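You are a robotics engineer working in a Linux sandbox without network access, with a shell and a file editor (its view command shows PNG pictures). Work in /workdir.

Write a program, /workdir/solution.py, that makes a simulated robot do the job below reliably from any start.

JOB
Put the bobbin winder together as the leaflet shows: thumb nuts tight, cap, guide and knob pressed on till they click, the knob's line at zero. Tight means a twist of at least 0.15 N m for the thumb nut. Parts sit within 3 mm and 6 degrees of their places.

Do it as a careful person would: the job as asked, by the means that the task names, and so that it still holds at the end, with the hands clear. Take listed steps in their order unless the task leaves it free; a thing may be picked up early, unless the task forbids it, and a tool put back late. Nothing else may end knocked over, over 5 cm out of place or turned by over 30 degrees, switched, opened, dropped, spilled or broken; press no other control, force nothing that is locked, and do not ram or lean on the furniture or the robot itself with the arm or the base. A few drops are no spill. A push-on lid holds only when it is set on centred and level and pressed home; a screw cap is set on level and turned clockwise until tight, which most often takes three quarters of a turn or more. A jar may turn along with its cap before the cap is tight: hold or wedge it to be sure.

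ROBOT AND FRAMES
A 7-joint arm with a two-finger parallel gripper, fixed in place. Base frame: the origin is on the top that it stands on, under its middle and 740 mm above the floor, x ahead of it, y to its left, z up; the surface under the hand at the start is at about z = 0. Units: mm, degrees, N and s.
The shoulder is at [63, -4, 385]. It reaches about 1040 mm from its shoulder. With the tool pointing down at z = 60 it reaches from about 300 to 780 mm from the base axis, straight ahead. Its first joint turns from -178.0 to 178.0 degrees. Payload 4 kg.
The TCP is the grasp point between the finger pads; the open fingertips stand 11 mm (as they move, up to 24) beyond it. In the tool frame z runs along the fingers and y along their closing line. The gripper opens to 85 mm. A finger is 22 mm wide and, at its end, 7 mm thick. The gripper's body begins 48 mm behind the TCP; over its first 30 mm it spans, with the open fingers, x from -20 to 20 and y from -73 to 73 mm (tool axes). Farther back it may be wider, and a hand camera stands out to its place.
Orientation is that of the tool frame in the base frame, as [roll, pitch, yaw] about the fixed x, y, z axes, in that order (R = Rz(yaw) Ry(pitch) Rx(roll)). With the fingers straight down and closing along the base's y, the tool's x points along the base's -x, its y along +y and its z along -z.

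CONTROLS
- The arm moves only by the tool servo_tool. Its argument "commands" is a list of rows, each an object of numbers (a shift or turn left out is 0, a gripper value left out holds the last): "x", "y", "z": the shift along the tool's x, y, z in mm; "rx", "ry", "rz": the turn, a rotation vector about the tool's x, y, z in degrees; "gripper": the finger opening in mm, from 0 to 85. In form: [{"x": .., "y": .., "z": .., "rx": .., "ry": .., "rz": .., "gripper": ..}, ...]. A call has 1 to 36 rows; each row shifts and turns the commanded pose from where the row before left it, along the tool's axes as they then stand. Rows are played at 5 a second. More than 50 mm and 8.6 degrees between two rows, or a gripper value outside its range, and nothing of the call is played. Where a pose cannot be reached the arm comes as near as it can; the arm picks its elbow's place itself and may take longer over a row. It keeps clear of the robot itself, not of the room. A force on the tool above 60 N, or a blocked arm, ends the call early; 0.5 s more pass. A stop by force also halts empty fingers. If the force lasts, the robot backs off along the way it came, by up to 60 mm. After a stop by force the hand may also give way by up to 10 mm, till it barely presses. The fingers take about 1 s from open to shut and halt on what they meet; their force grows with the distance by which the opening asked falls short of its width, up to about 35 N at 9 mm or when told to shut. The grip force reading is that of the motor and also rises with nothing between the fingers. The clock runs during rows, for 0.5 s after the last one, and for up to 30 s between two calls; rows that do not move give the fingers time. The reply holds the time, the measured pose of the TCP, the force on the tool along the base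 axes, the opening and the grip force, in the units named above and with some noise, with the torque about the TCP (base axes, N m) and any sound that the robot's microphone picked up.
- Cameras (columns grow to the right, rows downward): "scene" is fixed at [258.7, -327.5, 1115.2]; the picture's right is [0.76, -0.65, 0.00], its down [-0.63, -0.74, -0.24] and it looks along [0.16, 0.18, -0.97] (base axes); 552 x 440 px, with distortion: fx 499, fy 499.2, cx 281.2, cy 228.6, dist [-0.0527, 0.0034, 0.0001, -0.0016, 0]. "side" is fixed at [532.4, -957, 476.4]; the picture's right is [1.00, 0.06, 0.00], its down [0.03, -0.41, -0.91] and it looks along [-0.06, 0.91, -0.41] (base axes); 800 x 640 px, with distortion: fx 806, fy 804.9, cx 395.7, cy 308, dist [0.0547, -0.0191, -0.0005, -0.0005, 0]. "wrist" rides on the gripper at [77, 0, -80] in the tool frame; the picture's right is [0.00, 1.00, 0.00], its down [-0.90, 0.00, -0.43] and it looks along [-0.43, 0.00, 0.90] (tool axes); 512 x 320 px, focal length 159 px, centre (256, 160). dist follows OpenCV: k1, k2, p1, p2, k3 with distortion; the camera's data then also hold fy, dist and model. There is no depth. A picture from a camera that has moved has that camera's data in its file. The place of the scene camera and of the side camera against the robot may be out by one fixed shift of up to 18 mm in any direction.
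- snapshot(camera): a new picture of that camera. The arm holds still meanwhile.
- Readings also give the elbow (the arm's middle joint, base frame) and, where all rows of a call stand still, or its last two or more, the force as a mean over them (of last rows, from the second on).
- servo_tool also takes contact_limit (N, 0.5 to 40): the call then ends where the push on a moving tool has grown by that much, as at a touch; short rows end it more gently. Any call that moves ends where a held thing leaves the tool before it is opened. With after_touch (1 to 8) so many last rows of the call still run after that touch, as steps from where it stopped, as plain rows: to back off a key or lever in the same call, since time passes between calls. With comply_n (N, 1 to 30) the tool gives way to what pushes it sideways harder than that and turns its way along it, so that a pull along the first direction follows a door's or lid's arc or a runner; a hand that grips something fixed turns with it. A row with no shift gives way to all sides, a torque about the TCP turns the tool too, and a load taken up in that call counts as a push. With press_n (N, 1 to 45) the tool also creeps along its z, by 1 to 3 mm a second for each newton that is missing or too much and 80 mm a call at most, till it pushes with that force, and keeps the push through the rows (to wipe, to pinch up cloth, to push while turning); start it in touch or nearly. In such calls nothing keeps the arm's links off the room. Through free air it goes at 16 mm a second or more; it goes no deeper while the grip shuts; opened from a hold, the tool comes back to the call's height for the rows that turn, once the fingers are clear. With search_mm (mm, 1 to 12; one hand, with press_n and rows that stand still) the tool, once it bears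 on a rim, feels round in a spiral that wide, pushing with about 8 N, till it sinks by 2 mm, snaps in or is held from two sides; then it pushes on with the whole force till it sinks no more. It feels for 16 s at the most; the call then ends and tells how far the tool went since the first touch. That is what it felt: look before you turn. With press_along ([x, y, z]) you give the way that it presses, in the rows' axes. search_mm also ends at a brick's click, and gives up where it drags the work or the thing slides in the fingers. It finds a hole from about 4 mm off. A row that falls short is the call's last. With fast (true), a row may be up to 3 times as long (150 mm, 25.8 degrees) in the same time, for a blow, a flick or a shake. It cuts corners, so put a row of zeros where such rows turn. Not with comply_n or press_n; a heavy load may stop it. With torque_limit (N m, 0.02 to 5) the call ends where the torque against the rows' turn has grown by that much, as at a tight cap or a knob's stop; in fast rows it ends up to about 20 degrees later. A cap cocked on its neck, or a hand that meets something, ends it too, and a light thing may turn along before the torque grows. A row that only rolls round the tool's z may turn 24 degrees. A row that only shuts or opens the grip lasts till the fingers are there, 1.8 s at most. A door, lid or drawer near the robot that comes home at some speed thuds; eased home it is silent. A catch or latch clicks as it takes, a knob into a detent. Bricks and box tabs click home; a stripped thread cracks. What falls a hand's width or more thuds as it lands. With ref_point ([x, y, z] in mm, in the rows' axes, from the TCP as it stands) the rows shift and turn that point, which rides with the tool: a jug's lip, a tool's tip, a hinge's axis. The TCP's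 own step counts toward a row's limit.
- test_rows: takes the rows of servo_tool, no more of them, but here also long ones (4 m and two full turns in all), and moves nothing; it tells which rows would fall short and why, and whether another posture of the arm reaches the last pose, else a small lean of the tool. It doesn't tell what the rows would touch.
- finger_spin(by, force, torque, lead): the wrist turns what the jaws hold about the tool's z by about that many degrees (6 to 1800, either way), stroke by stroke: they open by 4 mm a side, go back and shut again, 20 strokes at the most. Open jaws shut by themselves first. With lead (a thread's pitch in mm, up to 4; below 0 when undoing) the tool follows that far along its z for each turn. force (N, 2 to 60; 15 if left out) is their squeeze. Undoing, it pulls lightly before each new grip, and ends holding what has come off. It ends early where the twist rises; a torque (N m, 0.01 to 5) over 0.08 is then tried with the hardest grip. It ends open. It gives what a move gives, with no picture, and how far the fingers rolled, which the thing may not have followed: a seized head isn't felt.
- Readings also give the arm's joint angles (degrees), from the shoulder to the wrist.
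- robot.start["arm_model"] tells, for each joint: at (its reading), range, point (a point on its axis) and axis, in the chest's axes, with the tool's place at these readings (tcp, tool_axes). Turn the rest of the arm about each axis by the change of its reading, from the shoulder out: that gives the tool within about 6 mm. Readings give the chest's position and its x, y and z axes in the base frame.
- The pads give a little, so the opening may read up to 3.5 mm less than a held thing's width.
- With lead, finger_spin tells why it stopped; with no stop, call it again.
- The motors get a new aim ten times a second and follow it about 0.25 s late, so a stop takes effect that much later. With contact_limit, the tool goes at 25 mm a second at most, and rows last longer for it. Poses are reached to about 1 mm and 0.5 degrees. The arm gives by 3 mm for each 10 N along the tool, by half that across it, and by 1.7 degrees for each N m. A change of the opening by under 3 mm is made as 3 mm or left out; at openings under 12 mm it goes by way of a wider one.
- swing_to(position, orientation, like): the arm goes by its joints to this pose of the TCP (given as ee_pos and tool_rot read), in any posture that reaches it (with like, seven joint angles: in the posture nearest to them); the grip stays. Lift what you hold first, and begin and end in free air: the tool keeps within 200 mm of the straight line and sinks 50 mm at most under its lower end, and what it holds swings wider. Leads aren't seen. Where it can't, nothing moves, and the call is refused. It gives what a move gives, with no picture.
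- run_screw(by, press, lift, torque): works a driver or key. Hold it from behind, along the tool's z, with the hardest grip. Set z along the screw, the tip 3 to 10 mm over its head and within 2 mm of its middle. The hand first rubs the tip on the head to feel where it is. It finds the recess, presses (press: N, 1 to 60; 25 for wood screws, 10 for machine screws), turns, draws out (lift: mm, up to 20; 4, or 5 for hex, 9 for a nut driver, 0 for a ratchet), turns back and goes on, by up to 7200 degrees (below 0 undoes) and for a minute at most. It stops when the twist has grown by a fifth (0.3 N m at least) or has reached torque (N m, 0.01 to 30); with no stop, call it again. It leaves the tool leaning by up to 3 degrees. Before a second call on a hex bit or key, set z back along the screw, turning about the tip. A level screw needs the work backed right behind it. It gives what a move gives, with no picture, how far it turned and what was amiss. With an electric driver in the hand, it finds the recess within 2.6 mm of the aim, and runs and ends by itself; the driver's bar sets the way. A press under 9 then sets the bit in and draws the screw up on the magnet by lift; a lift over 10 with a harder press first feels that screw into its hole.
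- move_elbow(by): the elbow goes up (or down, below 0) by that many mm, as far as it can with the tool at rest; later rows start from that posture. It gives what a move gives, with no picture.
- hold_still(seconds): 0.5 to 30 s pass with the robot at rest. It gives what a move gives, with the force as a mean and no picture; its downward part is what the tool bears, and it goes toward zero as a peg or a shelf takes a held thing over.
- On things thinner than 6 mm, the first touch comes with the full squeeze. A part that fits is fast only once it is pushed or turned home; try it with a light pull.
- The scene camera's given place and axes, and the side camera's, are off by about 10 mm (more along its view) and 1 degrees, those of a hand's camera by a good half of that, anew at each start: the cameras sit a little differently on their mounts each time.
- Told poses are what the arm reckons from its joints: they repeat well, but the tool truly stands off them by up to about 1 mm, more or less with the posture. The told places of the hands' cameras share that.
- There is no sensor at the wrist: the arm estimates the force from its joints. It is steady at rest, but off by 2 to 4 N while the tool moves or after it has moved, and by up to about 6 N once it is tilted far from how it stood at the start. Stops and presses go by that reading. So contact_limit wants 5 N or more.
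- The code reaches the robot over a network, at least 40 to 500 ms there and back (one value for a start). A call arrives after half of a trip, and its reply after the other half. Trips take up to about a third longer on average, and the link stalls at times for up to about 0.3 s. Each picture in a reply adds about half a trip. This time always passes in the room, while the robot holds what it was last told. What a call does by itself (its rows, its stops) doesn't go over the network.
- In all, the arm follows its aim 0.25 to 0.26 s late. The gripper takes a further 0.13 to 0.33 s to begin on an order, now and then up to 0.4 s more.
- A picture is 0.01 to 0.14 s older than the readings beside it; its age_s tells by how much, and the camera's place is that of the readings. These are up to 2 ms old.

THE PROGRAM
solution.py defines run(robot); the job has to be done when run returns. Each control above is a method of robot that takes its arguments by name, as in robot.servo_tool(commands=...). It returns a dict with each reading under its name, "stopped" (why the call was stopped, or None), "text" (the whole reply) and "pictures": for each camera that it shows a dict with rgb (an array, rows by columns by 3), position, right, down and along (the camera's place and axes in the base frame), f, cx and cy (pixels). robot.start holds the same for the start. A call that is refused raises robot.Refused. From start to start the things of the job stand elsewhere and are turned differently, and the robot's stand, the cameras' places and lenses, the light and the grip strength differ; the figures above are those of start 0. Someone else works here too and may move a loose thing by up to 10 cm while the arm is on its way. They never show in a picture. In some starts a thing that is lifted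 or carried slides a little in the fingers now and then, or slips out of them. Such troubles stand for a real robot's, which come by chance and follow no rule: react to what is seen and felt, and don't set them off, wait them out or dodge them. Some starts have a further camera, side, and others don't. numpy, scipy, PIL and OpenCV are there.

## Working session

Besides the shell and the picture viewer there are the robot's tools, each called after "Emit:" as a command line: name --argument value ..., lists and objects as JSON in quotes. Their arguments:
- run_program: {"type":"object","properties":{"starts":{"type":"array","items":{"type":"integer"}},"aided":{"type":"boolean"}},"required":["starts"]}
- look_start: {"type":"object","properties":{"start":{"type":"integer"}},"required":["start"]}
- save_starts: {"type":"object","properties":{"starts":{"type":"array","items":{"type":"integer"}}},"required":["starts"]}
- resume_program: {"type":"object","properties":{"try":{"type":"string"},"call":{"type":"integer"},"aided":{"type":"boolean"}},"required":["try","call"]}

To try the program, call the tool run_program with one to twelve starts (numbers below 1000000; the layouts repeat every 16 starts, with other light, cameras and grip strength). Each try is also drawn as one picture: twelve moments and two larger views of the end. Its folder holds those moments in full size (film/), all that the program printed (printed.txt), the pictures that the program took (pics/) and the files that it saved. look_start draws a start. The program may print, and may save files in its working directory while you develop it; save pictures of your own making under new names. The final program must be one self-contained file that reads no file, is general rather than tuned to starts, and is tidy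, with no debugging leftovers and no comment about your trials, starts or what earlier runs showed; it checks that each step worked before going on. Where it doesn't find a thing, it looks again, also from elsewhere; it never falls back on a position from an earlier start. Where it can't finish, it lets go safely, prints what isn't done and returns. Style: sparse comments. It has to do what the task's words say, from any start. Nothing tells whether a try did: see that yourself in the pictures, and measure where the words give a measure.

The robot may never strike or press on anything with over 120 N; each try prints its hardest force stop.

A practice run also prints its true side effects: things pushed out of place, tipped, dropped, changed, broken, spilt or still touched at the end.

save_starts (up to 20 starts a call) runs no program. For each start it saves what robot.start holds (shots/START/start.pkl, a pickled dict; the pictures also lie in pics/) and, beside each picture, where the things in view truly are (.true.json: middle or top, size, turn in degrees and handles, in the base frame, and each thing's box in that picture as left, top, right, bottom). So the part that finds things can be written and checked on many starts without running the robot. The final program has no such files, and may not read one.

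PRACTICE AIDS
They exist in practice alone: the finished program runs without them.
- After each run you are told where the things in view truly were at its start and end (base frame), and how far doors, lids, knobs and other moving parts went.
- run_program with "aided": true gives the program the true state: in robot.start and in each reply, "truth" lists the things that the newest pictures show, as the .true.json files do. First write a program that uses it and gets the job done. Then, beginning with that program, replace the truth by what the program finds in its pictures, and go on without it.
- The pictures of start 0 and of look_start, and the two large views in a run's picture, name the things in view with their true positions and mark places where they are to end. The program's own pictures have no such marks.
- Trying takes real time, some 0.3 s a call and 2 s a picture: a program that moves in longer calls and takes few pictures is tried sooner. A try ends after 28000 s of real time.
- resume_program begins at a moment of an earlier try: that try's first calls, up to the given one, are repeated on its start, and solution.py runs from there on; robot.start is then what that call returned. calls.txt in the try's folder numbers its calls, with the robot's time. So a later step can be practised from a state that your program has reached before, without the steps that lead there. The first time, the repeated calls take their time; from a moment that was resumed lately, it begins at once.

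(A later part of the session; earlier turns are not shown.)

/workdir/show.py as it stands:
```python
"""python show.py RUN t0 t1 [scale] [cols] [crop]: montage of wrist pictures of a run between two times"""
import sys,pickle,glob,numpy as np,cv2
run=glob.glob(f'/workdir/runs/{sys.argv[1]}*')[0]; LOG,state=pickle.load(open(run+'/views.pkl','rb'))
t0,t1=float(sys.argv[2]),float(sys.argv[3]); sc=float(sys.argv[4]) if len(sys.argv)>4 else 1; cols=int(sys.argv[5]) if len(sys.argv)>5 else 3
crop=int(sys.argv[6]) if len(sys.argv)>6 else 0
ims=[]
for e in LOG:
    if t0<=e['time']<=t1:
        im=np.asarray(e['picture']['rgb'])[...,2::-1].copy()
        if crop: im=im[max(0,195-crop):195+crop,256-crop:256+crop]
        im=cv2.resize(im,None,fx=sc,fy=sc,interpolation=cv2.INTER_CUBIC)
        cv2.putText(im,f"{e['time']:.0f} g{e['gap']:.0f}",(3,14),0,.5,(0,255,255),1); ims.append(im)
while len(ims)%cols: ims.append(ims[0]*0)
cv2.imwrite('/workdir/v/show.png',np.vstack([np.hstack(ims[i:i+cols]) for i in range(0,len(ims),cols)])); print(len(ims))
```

View /workdir/runs/015_start8/film.png

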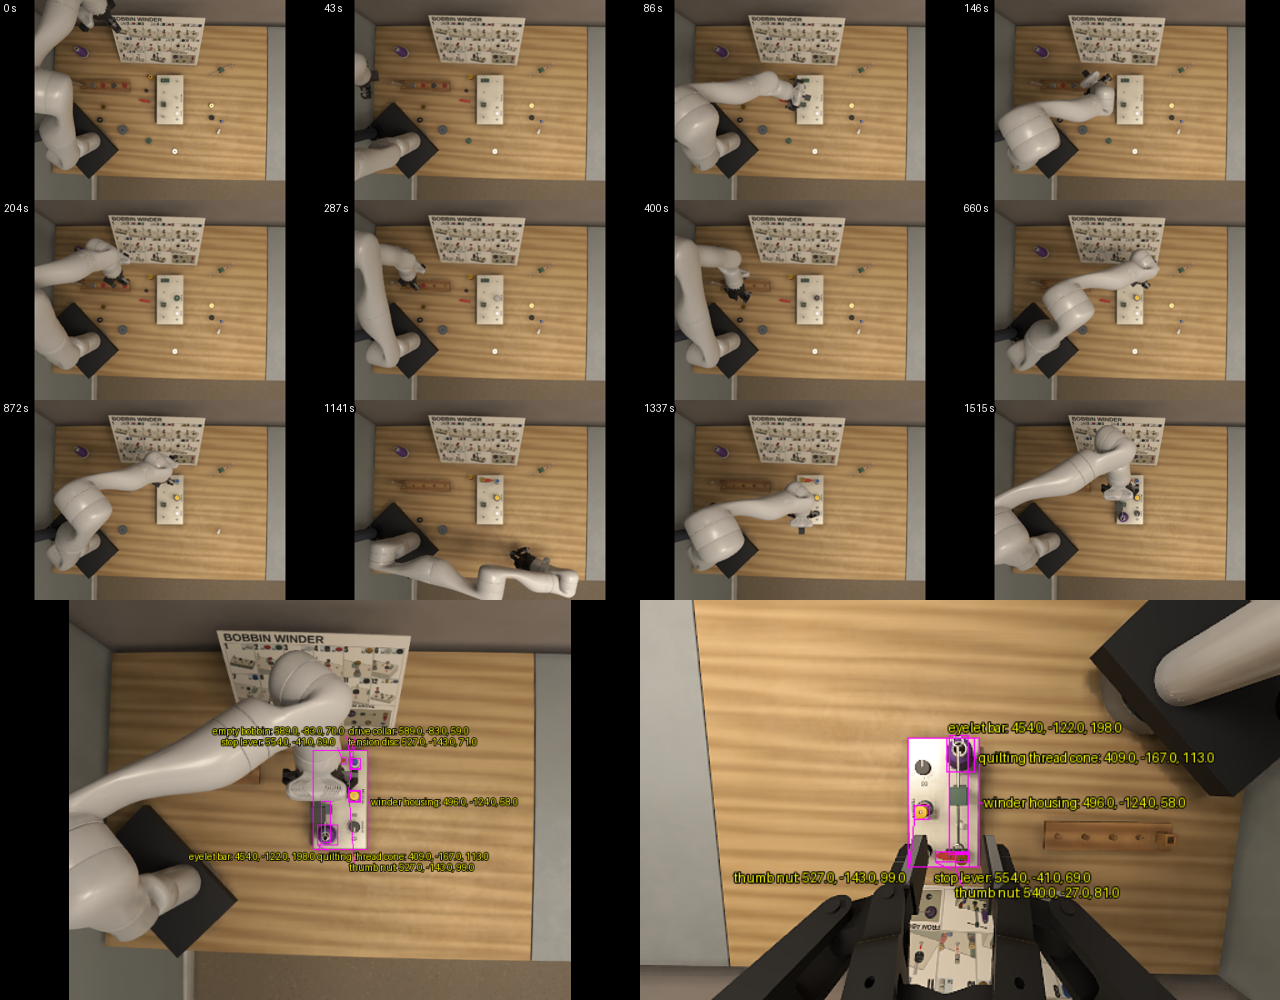

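```bash
cd /workdir && python show.py 015_start8 1238 1276 3 3 62; awk '$1>1241 && $1<1275' runs/015_start8/trace.txt | grep -v hold_still | cut -c1-190
```

```text
6
1241.9 servo_tool 1 {} [194.7, -65.1, 25.2] F [0.4, -0.1, 2.2] M [-0.19, 0.14, 0.26] gap 44.8 6.5 None []
1243.2 servo_tool 2 {'contact_limit': 15} [194.4, -65.5, 28.8] F [-1.9, 0.2, -0.6] M [-0.14, 0.14, 0.06] gap 44.2 3.8 None []
1245.0 servo_tool 6 {} [229.1, -99.0, 87.9] F [0.7, 0.8, 0.0] M [-0.56, 0.18, 0.27] gap 44.2 4.1 None []
1247.8 swing_to 0 {} [229.5, -98.6, 157.1] F [0.2, 0.5, -0.6] M [-0.05, 0.28, 0.19] gap 44.2 4.4 None []
1250.5 swing_to 0 {} [412.6, -171.2, 165.9] F [-0.5, -0.8, 1.2] M [-0.31, 0.2, 0.08] gap 44.2 3.8 None []
1253.3 servo_tool 4 {'contact_limit': 8} [411.7, -171.3, 149.9] F [-0.7, -0.9, 0.3] M [-0.09, 0.33, 0.22] gap 44.2 4.4 None []
1256.2 servo_tool 4 {'contact_limit': 8} [412.2, -172.4, 143.6] F [-0.4, -0.3, 1.1] M [-0.24, 0.0, 0.08] gap 44.2 3.8 None []
1258.2 servo_tool 6 {'contact_limit': 6} [412.7, -172.2, 138.5] F [0.6, 0.2, 0.8] M [-0.18, 0.29, 0.24] gap 44.2 2.8 stopped in row 6: the force on the tool changed by as much as was asked; 
1261.0 servo_tool 5 {'press_n': 8, 'press_along': [0.6441236297613865, 8.326672684688674e-17, 0.7649214009184319], 'search_mm': 4} [413.1, -172.3, 131.4] F [1.6, -0.5, -1.4] M [-0.22, 0.2, -
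1263.6 servo_tool 13 {'contact_limit': 10} [413.3, -172.8, 103.3] F [0.5, -0.5, -5.5] M [-0.22, -0.02, 0.23] gap 43.5 3.2 stopped in row 10: the force on the tool changed by as much as was a
1269.8 servo_tool 5 {'press_n': 10, 'press_along': [0.6427876096865395, 0.0026739941194974526, 0.7660397761140829], 'search_mm': 2} [413.5, -172.7, 77.4] F [-0.1, 0.2, 1.4] M [-0.16, 0.05, 0
1272.4 servo_tool 1 {} [413.5, -172.6, 77.4] F [-0.3, 0.9, 1.2] M [-0.17, 0.06, 0.29] gap 64.3 0.1 None []
1274.1 servo_tool 5 {} [451.5, -211.0, 130.1] F [-2.0, 0.2, 0.0] M [-0.2, -0.15, 0.03] gap 64.3 0.0 None []
```

View /workdir/v/show.png

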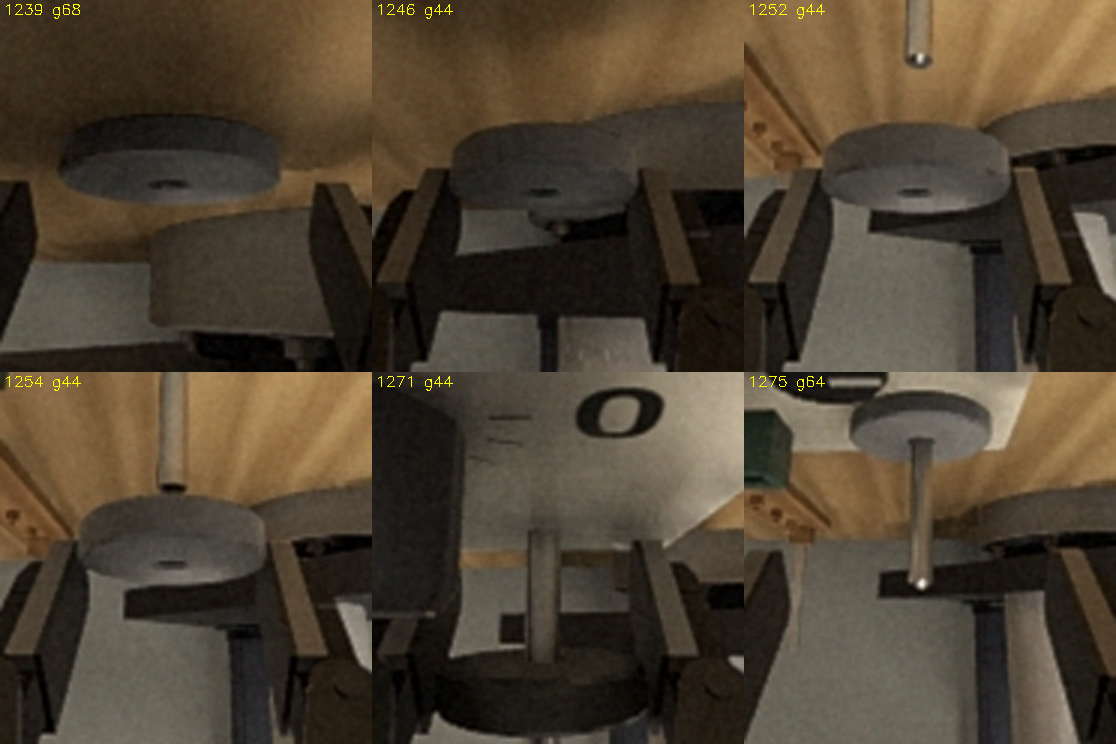

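```bash
cd /workdir && ls && wc -l src/* && cat build.py tail_dev.py ed.py lg.sh
```

```text
__pycache__
ba.py
ba0.pkl
build.py
dev.py
ed.py
fake.py
inhand.py
lg.sh
mont.py
off.py
pics
rc.py
resume.txt
runs
shots
show.py
solution.py
src
src_old1
src_old2
start0
sv.pkl
t1.py
t10.py
t11.py
t12.py
t13.py
t14.py
t15.py
t16.py
t17.py
t18.py
t19.py
t2.py
t20.py
t21.py
t22.py
t23.py
t24.py
t25.py
t26.py
t27.py
t3.py
t4.py
t5.py
t6.py
t7.py
t8.py
t9.py
tail_dev.py
tail_survey.py
tr.py
v
x_survey.py
xl.py
    79 src/a_base.py
   130 src/b_shapes.py
   134 src/c_models.py
   237 src/d_vision.py
   269 src/e_finding.py
   273 src/f_arm.py
   204 src/g_bench.py
   145 src/h_scout.py
   227 src/i_grasps.py
   357 src/j_job.py
  2055 total
import glob,sys,re
def build(tail=None,final=False):
    s='\n\n'.join(open(f).read() for f in sorted(glob.glob('/workdir/src/*.py')))
    if final: s=''.join(l for l in s.splitlines(True) if '#DBG' not in l)
    if tail: s+=open(tail).read()
    compile(s,'solution.py','exec'); open('/workdir/solution.py','w').write(s); print(len(s.splitlines()),'lines')
if __name__=='__main__':
    a=sys.argv[1]
    build(None,True) if a=='final' else build(a)


import pickle,os,glob,time,traceback
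np.set_printoptions(precision=2,suppress=True,linewidth=200)
AIM_ERROR=0.0
LOG=[]; JOB=[]; CALLS=open('trace.txt','w')
def trace(hand,name,a):
    r=hand.reply; extra={k:v for k,v in a.items() if k not in('commands','position','orientation','like')}
    head=[l for l in r['text'].splitlines() if not l.startswith(('time:','ee_pos','tool_rot','contact_force','moment','finger_gap','gripper_force','joint angles','elbow','chest','joints allow','mean force','stopped'))]
    print(r['time'],name,len(a.get('commands',[])),extra,r['ee_pos'],'F',r['contact_force'],'M',r['moment'],'gap',r['finger_gap'],r['gripper_force'],str(r['stopped'])[:90],head,file=CALLS,flush=True)
NAMES=dict(base='tension base',washer='felt washer',disc='tension disc',spring='tension spring',nut='thumb nut',collar='drive collar',bobbin='empty bobbin',lever='stop lever',pad='felt pad',holder='cone holder',cone='quilting thread cone',mast='square mast',bar='eyelet bar',cap='cap',guide='guide',knob='knob')
def truth_of(job,kind,pose):
    th=LOG[-1]['truth'] or []
    if isinstance(th,dict): th=th.get('things',[])
    c=apply(pose,kind.shape.middle); L=[t for t in th if NAMES[kind.name] in t['name'] and 'centre' in t and norm(np.subtract(t['centre'],c))<30]
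    if not L: return ''
    t=min(L,key=lambda t:norm(np.subtract(t['centre'],c)))
    return f"T{(job.hand.tool[:3,:3].T@np.subtract(t['centre'],c)).round(1)} tilt {t['tilt']}/{lean_of(pose):.0f}"
def keep(hand,reply):
    j=JOB[0]; picture=reply['pictures']['wrist']
    LOG.append(dict(truth=reply.get('truth'),taken=None if j.grasp is None else j.grasp.taken,picture=picture,tool=hand.tool,gap=hand.gap,time=hand.reply['time'],step=len(STEPS)-len(j.bench.steps),hold=None if j.grasp is None else j.grasp.hold))
def state_of(job):
    b=job.bench
    return dict(start=job.start0,time=job.hand.reply['time'],mount=job.hand.mount,camera=job.hand.camera,joints=job.hand.joints,tool=job.hand.tool,wood=job.hand.wood,home=job.scout.home,outline=b.outline,housing=b.housing,leaflet=b.leaflet,rack=b.rack,
      parts=[({k.name:v for k,v in p.options.items()},p.on,p.kind.name,p.fast) for p in b.parts],mounted=[(k.name,p) for k,p in b.mounted],done=len(STEPS)-len(b.steps))
def checkpoint(job):
    job.hand.wait(); s=state_of(job); pickle.dump(s,open(f"state_{s['time']:07.1f}.pkl",'wb'))
def restore(robot):
    t=robot.start['time']; folder=open('/workdir/resume.txt').read().strip()
    f=min(glob.glob(f'/workdir/runs/{folder}/state_*.pkl'),key=lambda f:abs(float(f[-11:-4])-t)); s=pickle.load(open(f,'rb')); print('resume',f,t)
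    class R: start=s['start']
    job=Job(R); h,b=job.hand,job.bench; h.robot=robot; h.note(robot.start); h.aim=h.tool; h.mount=s['mount']; h.view.pose=h.view.told@h.mount; job.start0=s['start']
    fill(job,s); return job
def fill(job,s):
    b=job.bench; b.outline,b.housing,b.leaflet,b.rack=s['outline'],s['housing'],s['leaflet'],s['rack']
    for o,r,n,fast in s['parts']:
        p=Part({KINDS[k]:v for k,v in o.items()},r); p.kind=KINDS[n]; p.fast=fast; b.parts.append(p)
    b.mounted=[(KINDS[k],p) for k,p in s['mounted']]; b.steps=STEPS[s['done']:]; b.surveyed=True
def run(robot):
    if robot.start['time']>0: job=restore(robot)
    else: job=Job(robot); job.start0=dict(robot.start)
    JOB.append(job); keep(job.hand,job.start0)
    import builtins; out=open('log.txt','w'); quiet=builtins.print
    def both(*a,**k):
        if 'file' in k: return quiet(*a,**k)
        quiet(*a,file=out,flush=True)
        if not str(a[0]).startswith('   ') and (not LOUD or 0): pass
    LOUD=False; globals()['print']=both
    try: job.assemble()
    except Trouble as e: print('END',e); quiet('END',e)
    except Exception: print(traceback.format_exc()); quiet(traceback.format_exc()[-600:])
    job.retire()
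    quiet('left',len(job.bench.steps),'cpu',round(time.process_time()))
    pickle.dump((LOG,state_of(job)),open('views.pkl','wb'))
def sub(f,a,b,n=1):
    f='/workdir/'+f if f.endswith('.py') else __import__('glob').glob(f'/workdir/src/{f}*')[0]
    s=open(f).read(); assert s.count(a)>=1,(f,a); open(f,'w').write(s.replace(a,b) if n==0 else s.replace(a,b,n))
def span(f,a,b,new):
    """replace from a up to (not including) b; b None = end"""
    f='/workdir/'+f if f.endswith('.py') else __import__('glob').glob(f'/workdir/src/{f}*')[0]
    s=open(f).read(); i=s.index(a); j=len(s) if b is None else s.index(b,i+1); open(f,'w').write(s[:i]+new+s[j:])
#!/bin/bash
# lg.sh RUN [from-pattern] [lines]
grep -v "track\|  new\|gone" /workdir/runs/$1*/log.txt | sed -n "/${2:-.}/,\$p" | head -${3:-60} | cut -c1-${4:-170}
```

```bash
cd /workdir && cat src/a_base.py src/b_shapes.py src/c_models.py
```

```text
"""Assembles the bobbin winder in the order of its leaflet.

Parts are found by fitting their outlines to the hand camera's pictures. Lengths are in mm, angles
in degrees, and poses are 4 x 4 matrices in the base frame unless their name says otherwise.
"""
import copy
import itertools
import re

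import cv2
import numpy as np
from scipy.optimize import least_squares, linear_sum_assignment
from scipy.spatial import cKDTree
from scipy.spatial.transform import Rotation

UP = np.array([0.0, 0.0, 1.0])
inv = np.linalg.inv
norm = np.linalg.norm


class Trouble(Exception):
    """A step did not work out."""


class NoWay(Trouble):
    """The arm has no free way to a pose."""


class Lost(Trouble):
    """The part has left the fingers."""


def turn(vector):
    return Rotation.from_rotvec(np.radians(vector)).as_matrix()


def turn_of(matrix):
    return Rotation.from_matrix(matrix[:3, :3]).as_rotvec(degrees=True)


def frame(position=(0, 0, 0), rotation=None, yaw=0.0):
    pose = np.eye(4)
    pose[:3, :3] = turn([0, 0, yaw]) if rotation is None else rotation
    pose[:3, 3] = position
    return pose


def shifted(pose, by):
    return frame(pose[:3, 3] + by, pose[:3, :3])


def nudged(pose, step):
    return frame(pose[:3, 3] + step[:3], turn(step[3:]) @ pose[:3, :3])


def apply(pose, points):
    return np.asarray(points, float) @ pose[:3, :3].T + pose[:3, 3]


def heading(vector):
    return np.degrees(np.arctan2(vector[1], vector[0]))


def wrap(angle):
    return (angle + 180) % 360 - 180


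def lean_of(pose):
    return np.degrees(np.arccos(np.clip(pose[2, 2], -1, 1)))


def apart(a, b, point=(0, 0, 0)):
    """How far one of their points lies apart in two poses, and how far they are turned apart."""
    return norm(apply(a, point) - apply(b, point)), norm(turn_of(inv(a) @ b))


def pointing_down(yaw, tilt=0.0):
    """Tool axes with the camera toward yaw, leaning about the closing line; tilt > 0 lifts it."""
    return turn([0, 0, yaw]) @ np.diag([1.0, -1.0, -1.0]) @ turn([0, tilt, 0])
# ---------------------------------------------------------------- shapes

class Piece:
    """A convex solid between two level rings. edges: 'all', 'outline', 'top outline' or 'none'."""

    def __init__(self, low, high, smooth, edges):
        self.low, self.high, self.smooth, self.edges = low, high, smooth, edges
        sides = np.cross(np.roll(low + high, -1, 0) - low - high, high - low)
        self.normals = np.vstack([sides / norm(sides, axis=1)[:, None], -UP, UP])
        self.offsets = (self.normals * np.vstack([low, low[0], high[0]])).sum(1)
        self.middle = (low + high).mean(0) / 2
        self.radius = norm(np.vstack([low, high]) - self.middle, axis=1).max()
        self.above = self.below = None

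    def segments(self, eye):
        """The edges that show from eye, as starts, ends and whether they lie on the outline."""
        front = self.normals @ eye > self.offsets
        side, before = front[:-2], np.roll(front[:-2], 1)
        top = (self.above.normals @ eye > self.above.offsets)[:-2] if self.above else front[-1]
        sharp = self.edges == 'all'
        groups = [(self.high, np.roll(self.high, -1, 0), side, top, sharp and not self.above),
                  (self.low, self.high, side, before, sharp and not self.smooth),
                  (self.low, np.roll(self.low, -1, 0), side, front[-2], sharp)]
        count = {'none': 0, 'top outline': 1}.get(self.edges, 2 if self.below else 3)
        for start, end, a, b, creases in groups[:count]:
            keep = (a | b) if creases else (a ^ b)
            yield start[keep], end[keep], (a ^ b)[keep]


def circle(radius, z, at=(0, 0), sides=32):
    angles = np.arange(sides) * 2 * np.pi / sides
    return np.c_[at[0] + radius * np.cos(angles), at[1] + radius * np.sin(angles), np.full(sides, z)]


def rectangle(x0, x1, y0, y1, z):
    return np.array([[x0, y0, z], [x1, y0, z], [x1, y1, z], [x0, y1, z]], float)


def lathe(*profile, at=(0, 0), edges='outline'):
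    """A turned solid from (radius, height) pairs, bottom first."""
    pieces = [Piece(circle(r0, z0, at), circle(r1, z1, at), True, edges)
              for (r0, z0), (r1, z1) in zip(profile, profile[1:]) if z1 > z0]
    for lower, upper in zip(pieces, pieces[1:]):
        if np.allclose(lower.high, upper.low):
            lower.above, upper.below = upper, lower
    return pieces


def box(x0, x1, y0, y1, z0, z1, edges='all'):
    return [Piece(rectangle(x0, x1, y0, y1, z0), rectangle(x0, x1, y0, y1, z1), False, edges)]


def along(starts, ends, spacing):
    """Evenly spread points on segments, with the segment that each lies on."""
    lengths = norm(ends - starts, axis=1)
    total = np.cumsum(lengths)
    marks = np.arange(spacing / 2, total[-1], spacing) if len(total) else np.zeros(0)
    index = np.searchsorted(total, marks)
    share = 1 - (total[index] - marks) / lengths[index]
    return starts[index] + share[:, None] * (ends - starts)[index], index


class Shape:
    """Convex pieces, and closed lines such as the rims of holes on their faces."""

    def __init__(self, pieces, marks=(), spacing=4.0):
        self.pieces, self.marks, self.spacing = pieces, list(marks), spacing
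        self.corners = np.vstack([ring for p in pieces for ring in (p.low, p.high)])
        self.middle = (self.corners.min(0) + self.corners.max(0)) / 2
        self.radius = norm(self.corners - self.middle, axis=1).max()
        self.bounds = np.array([[*piece.middle, piece.radius] for piece in pieces])
        self._skin = None

    def contour(self, eye, spacing):
        groups = [g for piece in self.pieces for g in piece.segments(eye)]
        groups += [(m, np.roll(m, -1, 0), np.zeros(len(m), bool)) for m in self.marks]
        starts, ends, outline = (np.concatenate(column) for column in zip(*groups))
        points, index = along(starts, ends, spacing)
        tangents = (ends - starts)[index]
        return points, tangents / norm(tangents, axis=1)[:, None], outline[index]

    def hides(self, eye, points, shrink):
        """Which points the shape hides from eye."""
        hidden = np.zeros(len(points), bool)
        rays = points - eye
        lengths = norm(rays, axis=1)[:, None]
        middles, radii = self.bounds[:, :3] - eye, self.bounds[:, 3] - min(shrink, 0)
        ahead = np.clip(rays @ middles.T / lengths, 0, lengths)
        close = (middles ** 2).sum(1) - 2 * ahead * (rays @ middles.T) / lengths + ahead ** 2 < radii ** 2
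        for number in np.nonzero(close.any(0))[0]:
            piece, near = self.pieces[number], np.nonzero(close[:, number] & ~hidden)[0]
            rate = rays[near] @ piece.normals.T
            cut = (piece.offsets - shrink - piece.normals @ eye) / np.where(rate == 0, 1e-9, rate)
            enter = np.where(rate < 0, cut, 0).max(1)
            hidden[near] = enter < np.minimum(np.where(rate >= 0, cut, 1).min(1), 1)
        return hidden

    def skin(self):
        """Points spread over the surface, for checks of clearance."""
        if self._skin is None:
            points = []
            for p in self.pieces:
                centre = p.high.mean(0)
                rings = [p.low + (p.high - p.low) * s for s in self._steps(norm(p.high[0] - p.low[0]))]
                rings += [p.high + (centre - p.high) * s for s in self._steps(norm(p.high[0] - centre))[1:-1]]
                points += [along(r, np.roll(r, -1, 0), self.spacing)[0] for r in rings]
                points += [] if p.smooth else [p.low, p.high]
            self._skin = np.vstack(points)
        return self._skin

    def _steps(self, length):
        return np.linspace(0, 1, int(length / self.spacing) + 2)


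def fingertip(gap):
    """How far the fingertips stand beyond the TCP at this opening."""
    return np.sqrt(57.1 ** 2 - (gap / 2 - 4.9) ** 2) - 32.2


def hand_boxes(gap):
    """Fingers first, then linkage, body and cameras, as x0, x1, y0, y1, z0, z1 in the tool frame."""
    tip, y, wide = fingertip(gap), gap / 2, 58 + 0.18 * gap
    side = [(-11, 11, y, y + 7, tip - 38, tip), (-9, 9, y + 6, y + 14, tip - 44, tip - 6),
            (-14, 14, y + 1, y + 27, tip - 58, tip - 39),
            (-19, 19, min(y - 2, 10), max(y + 29, wide - 9), -66, tip - 52)]
    boxes = [b for x0, x1, y0, y1, z0, z1 in side
             for b in ((x0, x1, y0, y1, z0, z1), (x0, x1, -y1, -y0, z0, z1))]
    return np.array(boxes + [(-20, 20, -22, 22, -70, -48), (-21, 21, -wide, wide, -98, -62),
                             (-38, 38, -40, 40, -200, -88), (-57, -36, -22, 22, -124, -77),
                             (36, 99, -14, 14, -122, -79), (30, 85, -48, 48, -168, -130)], float)
# ---------------------------------------------------------------- the winder and its surroundings

DECK, RACK_TOP = 54.0, 12.5
STUD, SPINDLE, PIVOT = (7.9, -36.0), (93.9, -38.0), (100.0, 36.0)
GUIDE_PIN, KNOB_PIN, CONE_PIN, SOCKET = (37.9, 32.0), (-72.1, -38.0), (-92.1, 32.0), (-27.1, 32.0)


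def pin(at, radius, foot, top):
    return lathe((radius, foot), (radius, top - 0.6 * radius), (0.55 * radius, top), at=at)


def square(half, z, at=(0, 0)):
    return rectangle(at[0] - half, at[0] + half, at[1] - half, at[1] + half, z)


def post(half, z0, z1, at=(0, 0), edges='all'):
    return [Piece(square(half, z0, at), square(half, z1, at), False, edges)]


def ring(radius, height, bore, edges='all'):
    return Shape(lathe((radius, 0), (radius, height), edges=edges), [circle(bore, height)])


def turned(*profile, bore, under=()):
    return Shape(lathe(*profile), [circle(bore, profile[-1][1])] + [circle(radius, 0) for radius in under])


HOUSING = Shape(
    box(-129.5, 129.5, -69.5, 69.5, 0, 51.8, 'top outline') + box(-127, 127, -67, 67, 50, 53.8, 'none')
    + post(11.85, DECK, 77.1, SOCKET) + box(90.4, 109.6, 4.5, 47.5, DECK, 63.2)
    + pin(CONE_PIN, 3.85, DECK, 116.1) + pin(STUD, 2.7, DECK, 104) + pin(SPINDLE, 2.7, DECK, 84.3)
    + pin(PIVOT, 2.7, 63.2, 86.1) + pin((100, 12), 1.4, 63.2, 69.6)
    + [piece for at in (GUIDE_PIN, KNOB_PIN)
       for piece in pin(at, 2.7, DECK, 65.6) + lathe((6.3, DECK), (6.3, 55.1), at=at)],
    [square(6.2, 77.1, SOCKET)], spacing=5)

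PEGS = {'disc': (170, 50), 'washer': (230, 110)}
RACK = Shape(box(-24.5, 254.5, -32, 32, 0, RACK_TOP) + post(13, RACK_TOP, 35.5)
             + [p for x in (50, 110, 170, 230) for p in lathe((5, RACK_TOP), (5, 23.5), at=(x, 0), edges='none')],
             [square(8.4, 35.5)], spacing=6)
FULL_RACK = Shape(RACK.pieces + [piece for name, radius in (('disc', 14.45), ('washer', 12.25)) for x in PEGS[name]
                                 for piece in lathe((radius, 24), (radius, 27), at=(x, 0))])


LEAFLET_SLOPE = 150 / 265
LEAFLET = Shape([Piece(rectangle(-210.5, 210.5, 3, 5, 4), rectangle(-210.5, 210.5, 150, 152, 265), False, 'outline'),
                 Piece(rectangle(-211, 211, 4, 192, 0), rectangle(-211, 211, 151, 154, 264), False, 'none')], spacing=12)
STAND = Shape(box(-90, 122, -130, 216, 67, 101) + lathe((111, 0), (111, 67))
              + lathe((55, 102), (55, 440), at=(60, 0)) + lathe((45, 102), (45, 800), at=(-50, 175)), spacing=8)


class Kind:
    """A sort of part, standing on z = 0 of its frame.

    period: the turn about z that leaves it the same, 0 if any does. square: it has flat sides to be
    taken by. tips: how far above its foot the fingertips go. flips: it is the same upside down.
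    """

    def __init__(self, name, colour, shape, width, period=0, square=False, tips=1.5, flips=False, soft=False):
        self.name, self.colour, self.shape, self.width = name, colour, shape, width
        self.period, self.square, self.tips, self.flips, self.soft = period, square, tips, flips, soft
        self.height = shape.corners[:, 2].max()
        core = max(shape.pieces, key=lambda piece: np.ptp(np.vstack([piece.low, piece.high]), axis=0).prod())
        self.centre = core.middle
        self.core = np.vstack([core.middle + (np.vstack([core.low, core.high]) - core.middle) * s for s in (0.5, 0.75)])
        self.core_range = self.core.min(0), self.core.max(0)
        self.body = np.vstack([core.low, core.high]) if name == 'bar' else shape.corners
        self.usual = 'lying' if name in ('guide', 'mast') else 'upright'
        self.stances = {} if name == 'mast' else {'upright': np.eye(3)}
        if not flips:
            self.stances['inverted'] = turn([180, 0, 0])
        if self.height > 0.15 * width:
            self.stances['lying'] = min((turn([0, angle, 0]) for angle in np.arange(80, 100.1, 0.5)),
                                        key=lambda rotation: self.resting(rotation)[2, 3] + (rotation @ self.centre)[2])

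    def resting(self, rotation, at=(0, 0, 0)):
        """The pose, so turned, with its centre over a point and its lowest corner level with it."""
        offset = np.r_[(rotation @ self.centre)[:2], (self.shape.corners @ rotation[2]).min()]
        return frame(np.asarray(at) - offset, rotation)

    def flipped(self, pose):
        return pose @ frame(self.height * UP, turn([180, 0, 0]))


PLAIN = ('black', 'grey', 'white')
NOSE = np.array([[37.2, -7.3, 0], [51.5, -2.8, 0], [51.5, 2.8, 0], [37.2, 7.3, 0]])
WIRE = [piece for s in (1, -1) for piece in box(*sorted((11 * s, 59 * s)), -1.5, 1.5, 21.5, 24.5, 'outline')
        + lathe((7.5, 21.5), (7.5, 24.5), at=(66 * s, 0))]
KINDS = {kind.name: kind for kind in (
    Kind('base', 'green', ring(16.3, 9.9, 3.6), 33, flips=True),
    Kind('washer', 'red', ring(12.25, 2.7, 3.8, 'outline'), 24.5, tips=-4.5, flips=True),
    Kind('disc', 'grey', ring(14.45, 2.9, 3.9, 'outline'), 30, tips=-4.5, flips=True),
    Kind('spring', 'black', turned((10, 0), (10, 2), (9, 2), (9, 13.8), (10, 13.8), (10, 15.8), bore=3.7), 20,
         flips=True),
    Kind('nut', 'yellow', turned((7.1, 0), (7.1, 4.5), (12.2, 4.5), (12.2, 12.7), (11, 13.8), bore=3, under=(3.9, 6.8)),
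         24.5, tips=3),
    Kind('collar', 'black', ring(14.2, 9.4, 3.5), 29, flips=True),
    Kind('bobbin', 'grey', turned((12.7, 0), (12.7, 0.8), (5, 0.8), (5, 10.1), (12.7, 10.1), (12.7, 10.9), bore=3.1),
         25, tips=0.5, flips=True),
    Kind('cap', 'blue', turned((7.85, 0), (7.85, 12.4), (5.55, 16.1), bore=5.5, under=(3.9, 7.5)), 16),
    Kind('lever', 'red', Shape(box(-10.8, 37.2, -7.85, 7.85, 0, 9.8) + [Piece(NOSE + 2.3 * UP, NOSE + 7.7 * UP, False, 'all')],
                               [circle(3.3, 9.8), circle(2.3, 9.8, (24, 0))]), 16, 360, True, flips=True),
    Kind('guide', 'white', Shape(lathe((7.3, 0), (7.3, 14.6), (5.1, 18.4), (7.3, 22.1), (7.3, 25.4), (5, 27.2)),
                                 [circle(2.7, 0)]), 15, tips=2),
    Kind('knob', 'black', Shape(lathe((14.25, 0), (14.25, 16), (13.3, 17.6)),
                                [rectangle(1, 13, -1.6, 1.6, 17.9), circle(3.9, 0), circle(13.9, 0)]), 28.5, 360),
    Kind('pad', 'grey', ring(26.7, 8.5, 4.6), 53.5, flips=True, soft=True),
    Kind('holder', 'yellow', turned((13.25, 0), (10.8, 41.5), bore=4.2, under=(4.8,)), 24, tips=18),
    Kind('cone', 'purple', turned((26.3, 0), (26.3, 7.5), (23.9, 7.5), (19.7, 81.7), (14.3, 88.6), (11.2, 88.6),
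                                  (10.75, 100), bore=8), 43, tips=50),
    Kind('mast', 'grey', Shape(post(5.9, 0, 150)), 12, 90, True, tips=105, flips=True),
    Kind('bar', 'green', Shape(post(10.85, 0, 26.6) + WIRE, [square(7, 0)]), 22, 180, True, tips=7))}


class Step:
    """Where a part goes in the housing's frame.

    entry: the top of the pin or socket that takes it. key: the top of a second pin that sets its turn.
    """

    def __init__(self, name, at, seat, entry, fit='loose', yaw=0.0, key=None):
        self.kind, self.entry, self.fit = KINDS[name], entry, fit
        self.seat, self.height = frame([*at, seat], yaw=yaw), seat
        self.threaded = entry - 4.5 if key is None else key - 3


STEPS = [Step('base', STUD, 54, 104), Step('washer', STUD, 64, 104), Step('disc', STUD, 67, 104),
         Step('disc', STUD, 70, 104), Step('washer', STUD, 73, 104), Step('spring', STUD, 76, 104),
         Step('nut', STUD, 92, 104, 'screw'),
         Step('collar', SPINDLE, 54, 84.3), Step('bobbin', SPINDLE, 64, 84.3), Step('cap', SPINDLE, 75, 84.3, 'click'),
         Step('lever', PIVOT, 63.8, 86.1, yaw=-90, key=69.6), Step('nut', PIVOT, 73.8, 86.1, 'screw'),
         Step('guide', GUIDE_PIN, 55, 65.6, 'click'), Step('knob', KNOB_PIN, 55, 65.6, 'click', yaw=180),
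         Step('pad', CONE_PIN, 54, 116.1), Step('holder', CONE_PIN, 63, 116.1), Step('cone', CONE_PIN, 63, 116.1),
         Step('mast', SOCKET, 54, 77.1), Step('bar', SOCKET, 186, 204)]
```

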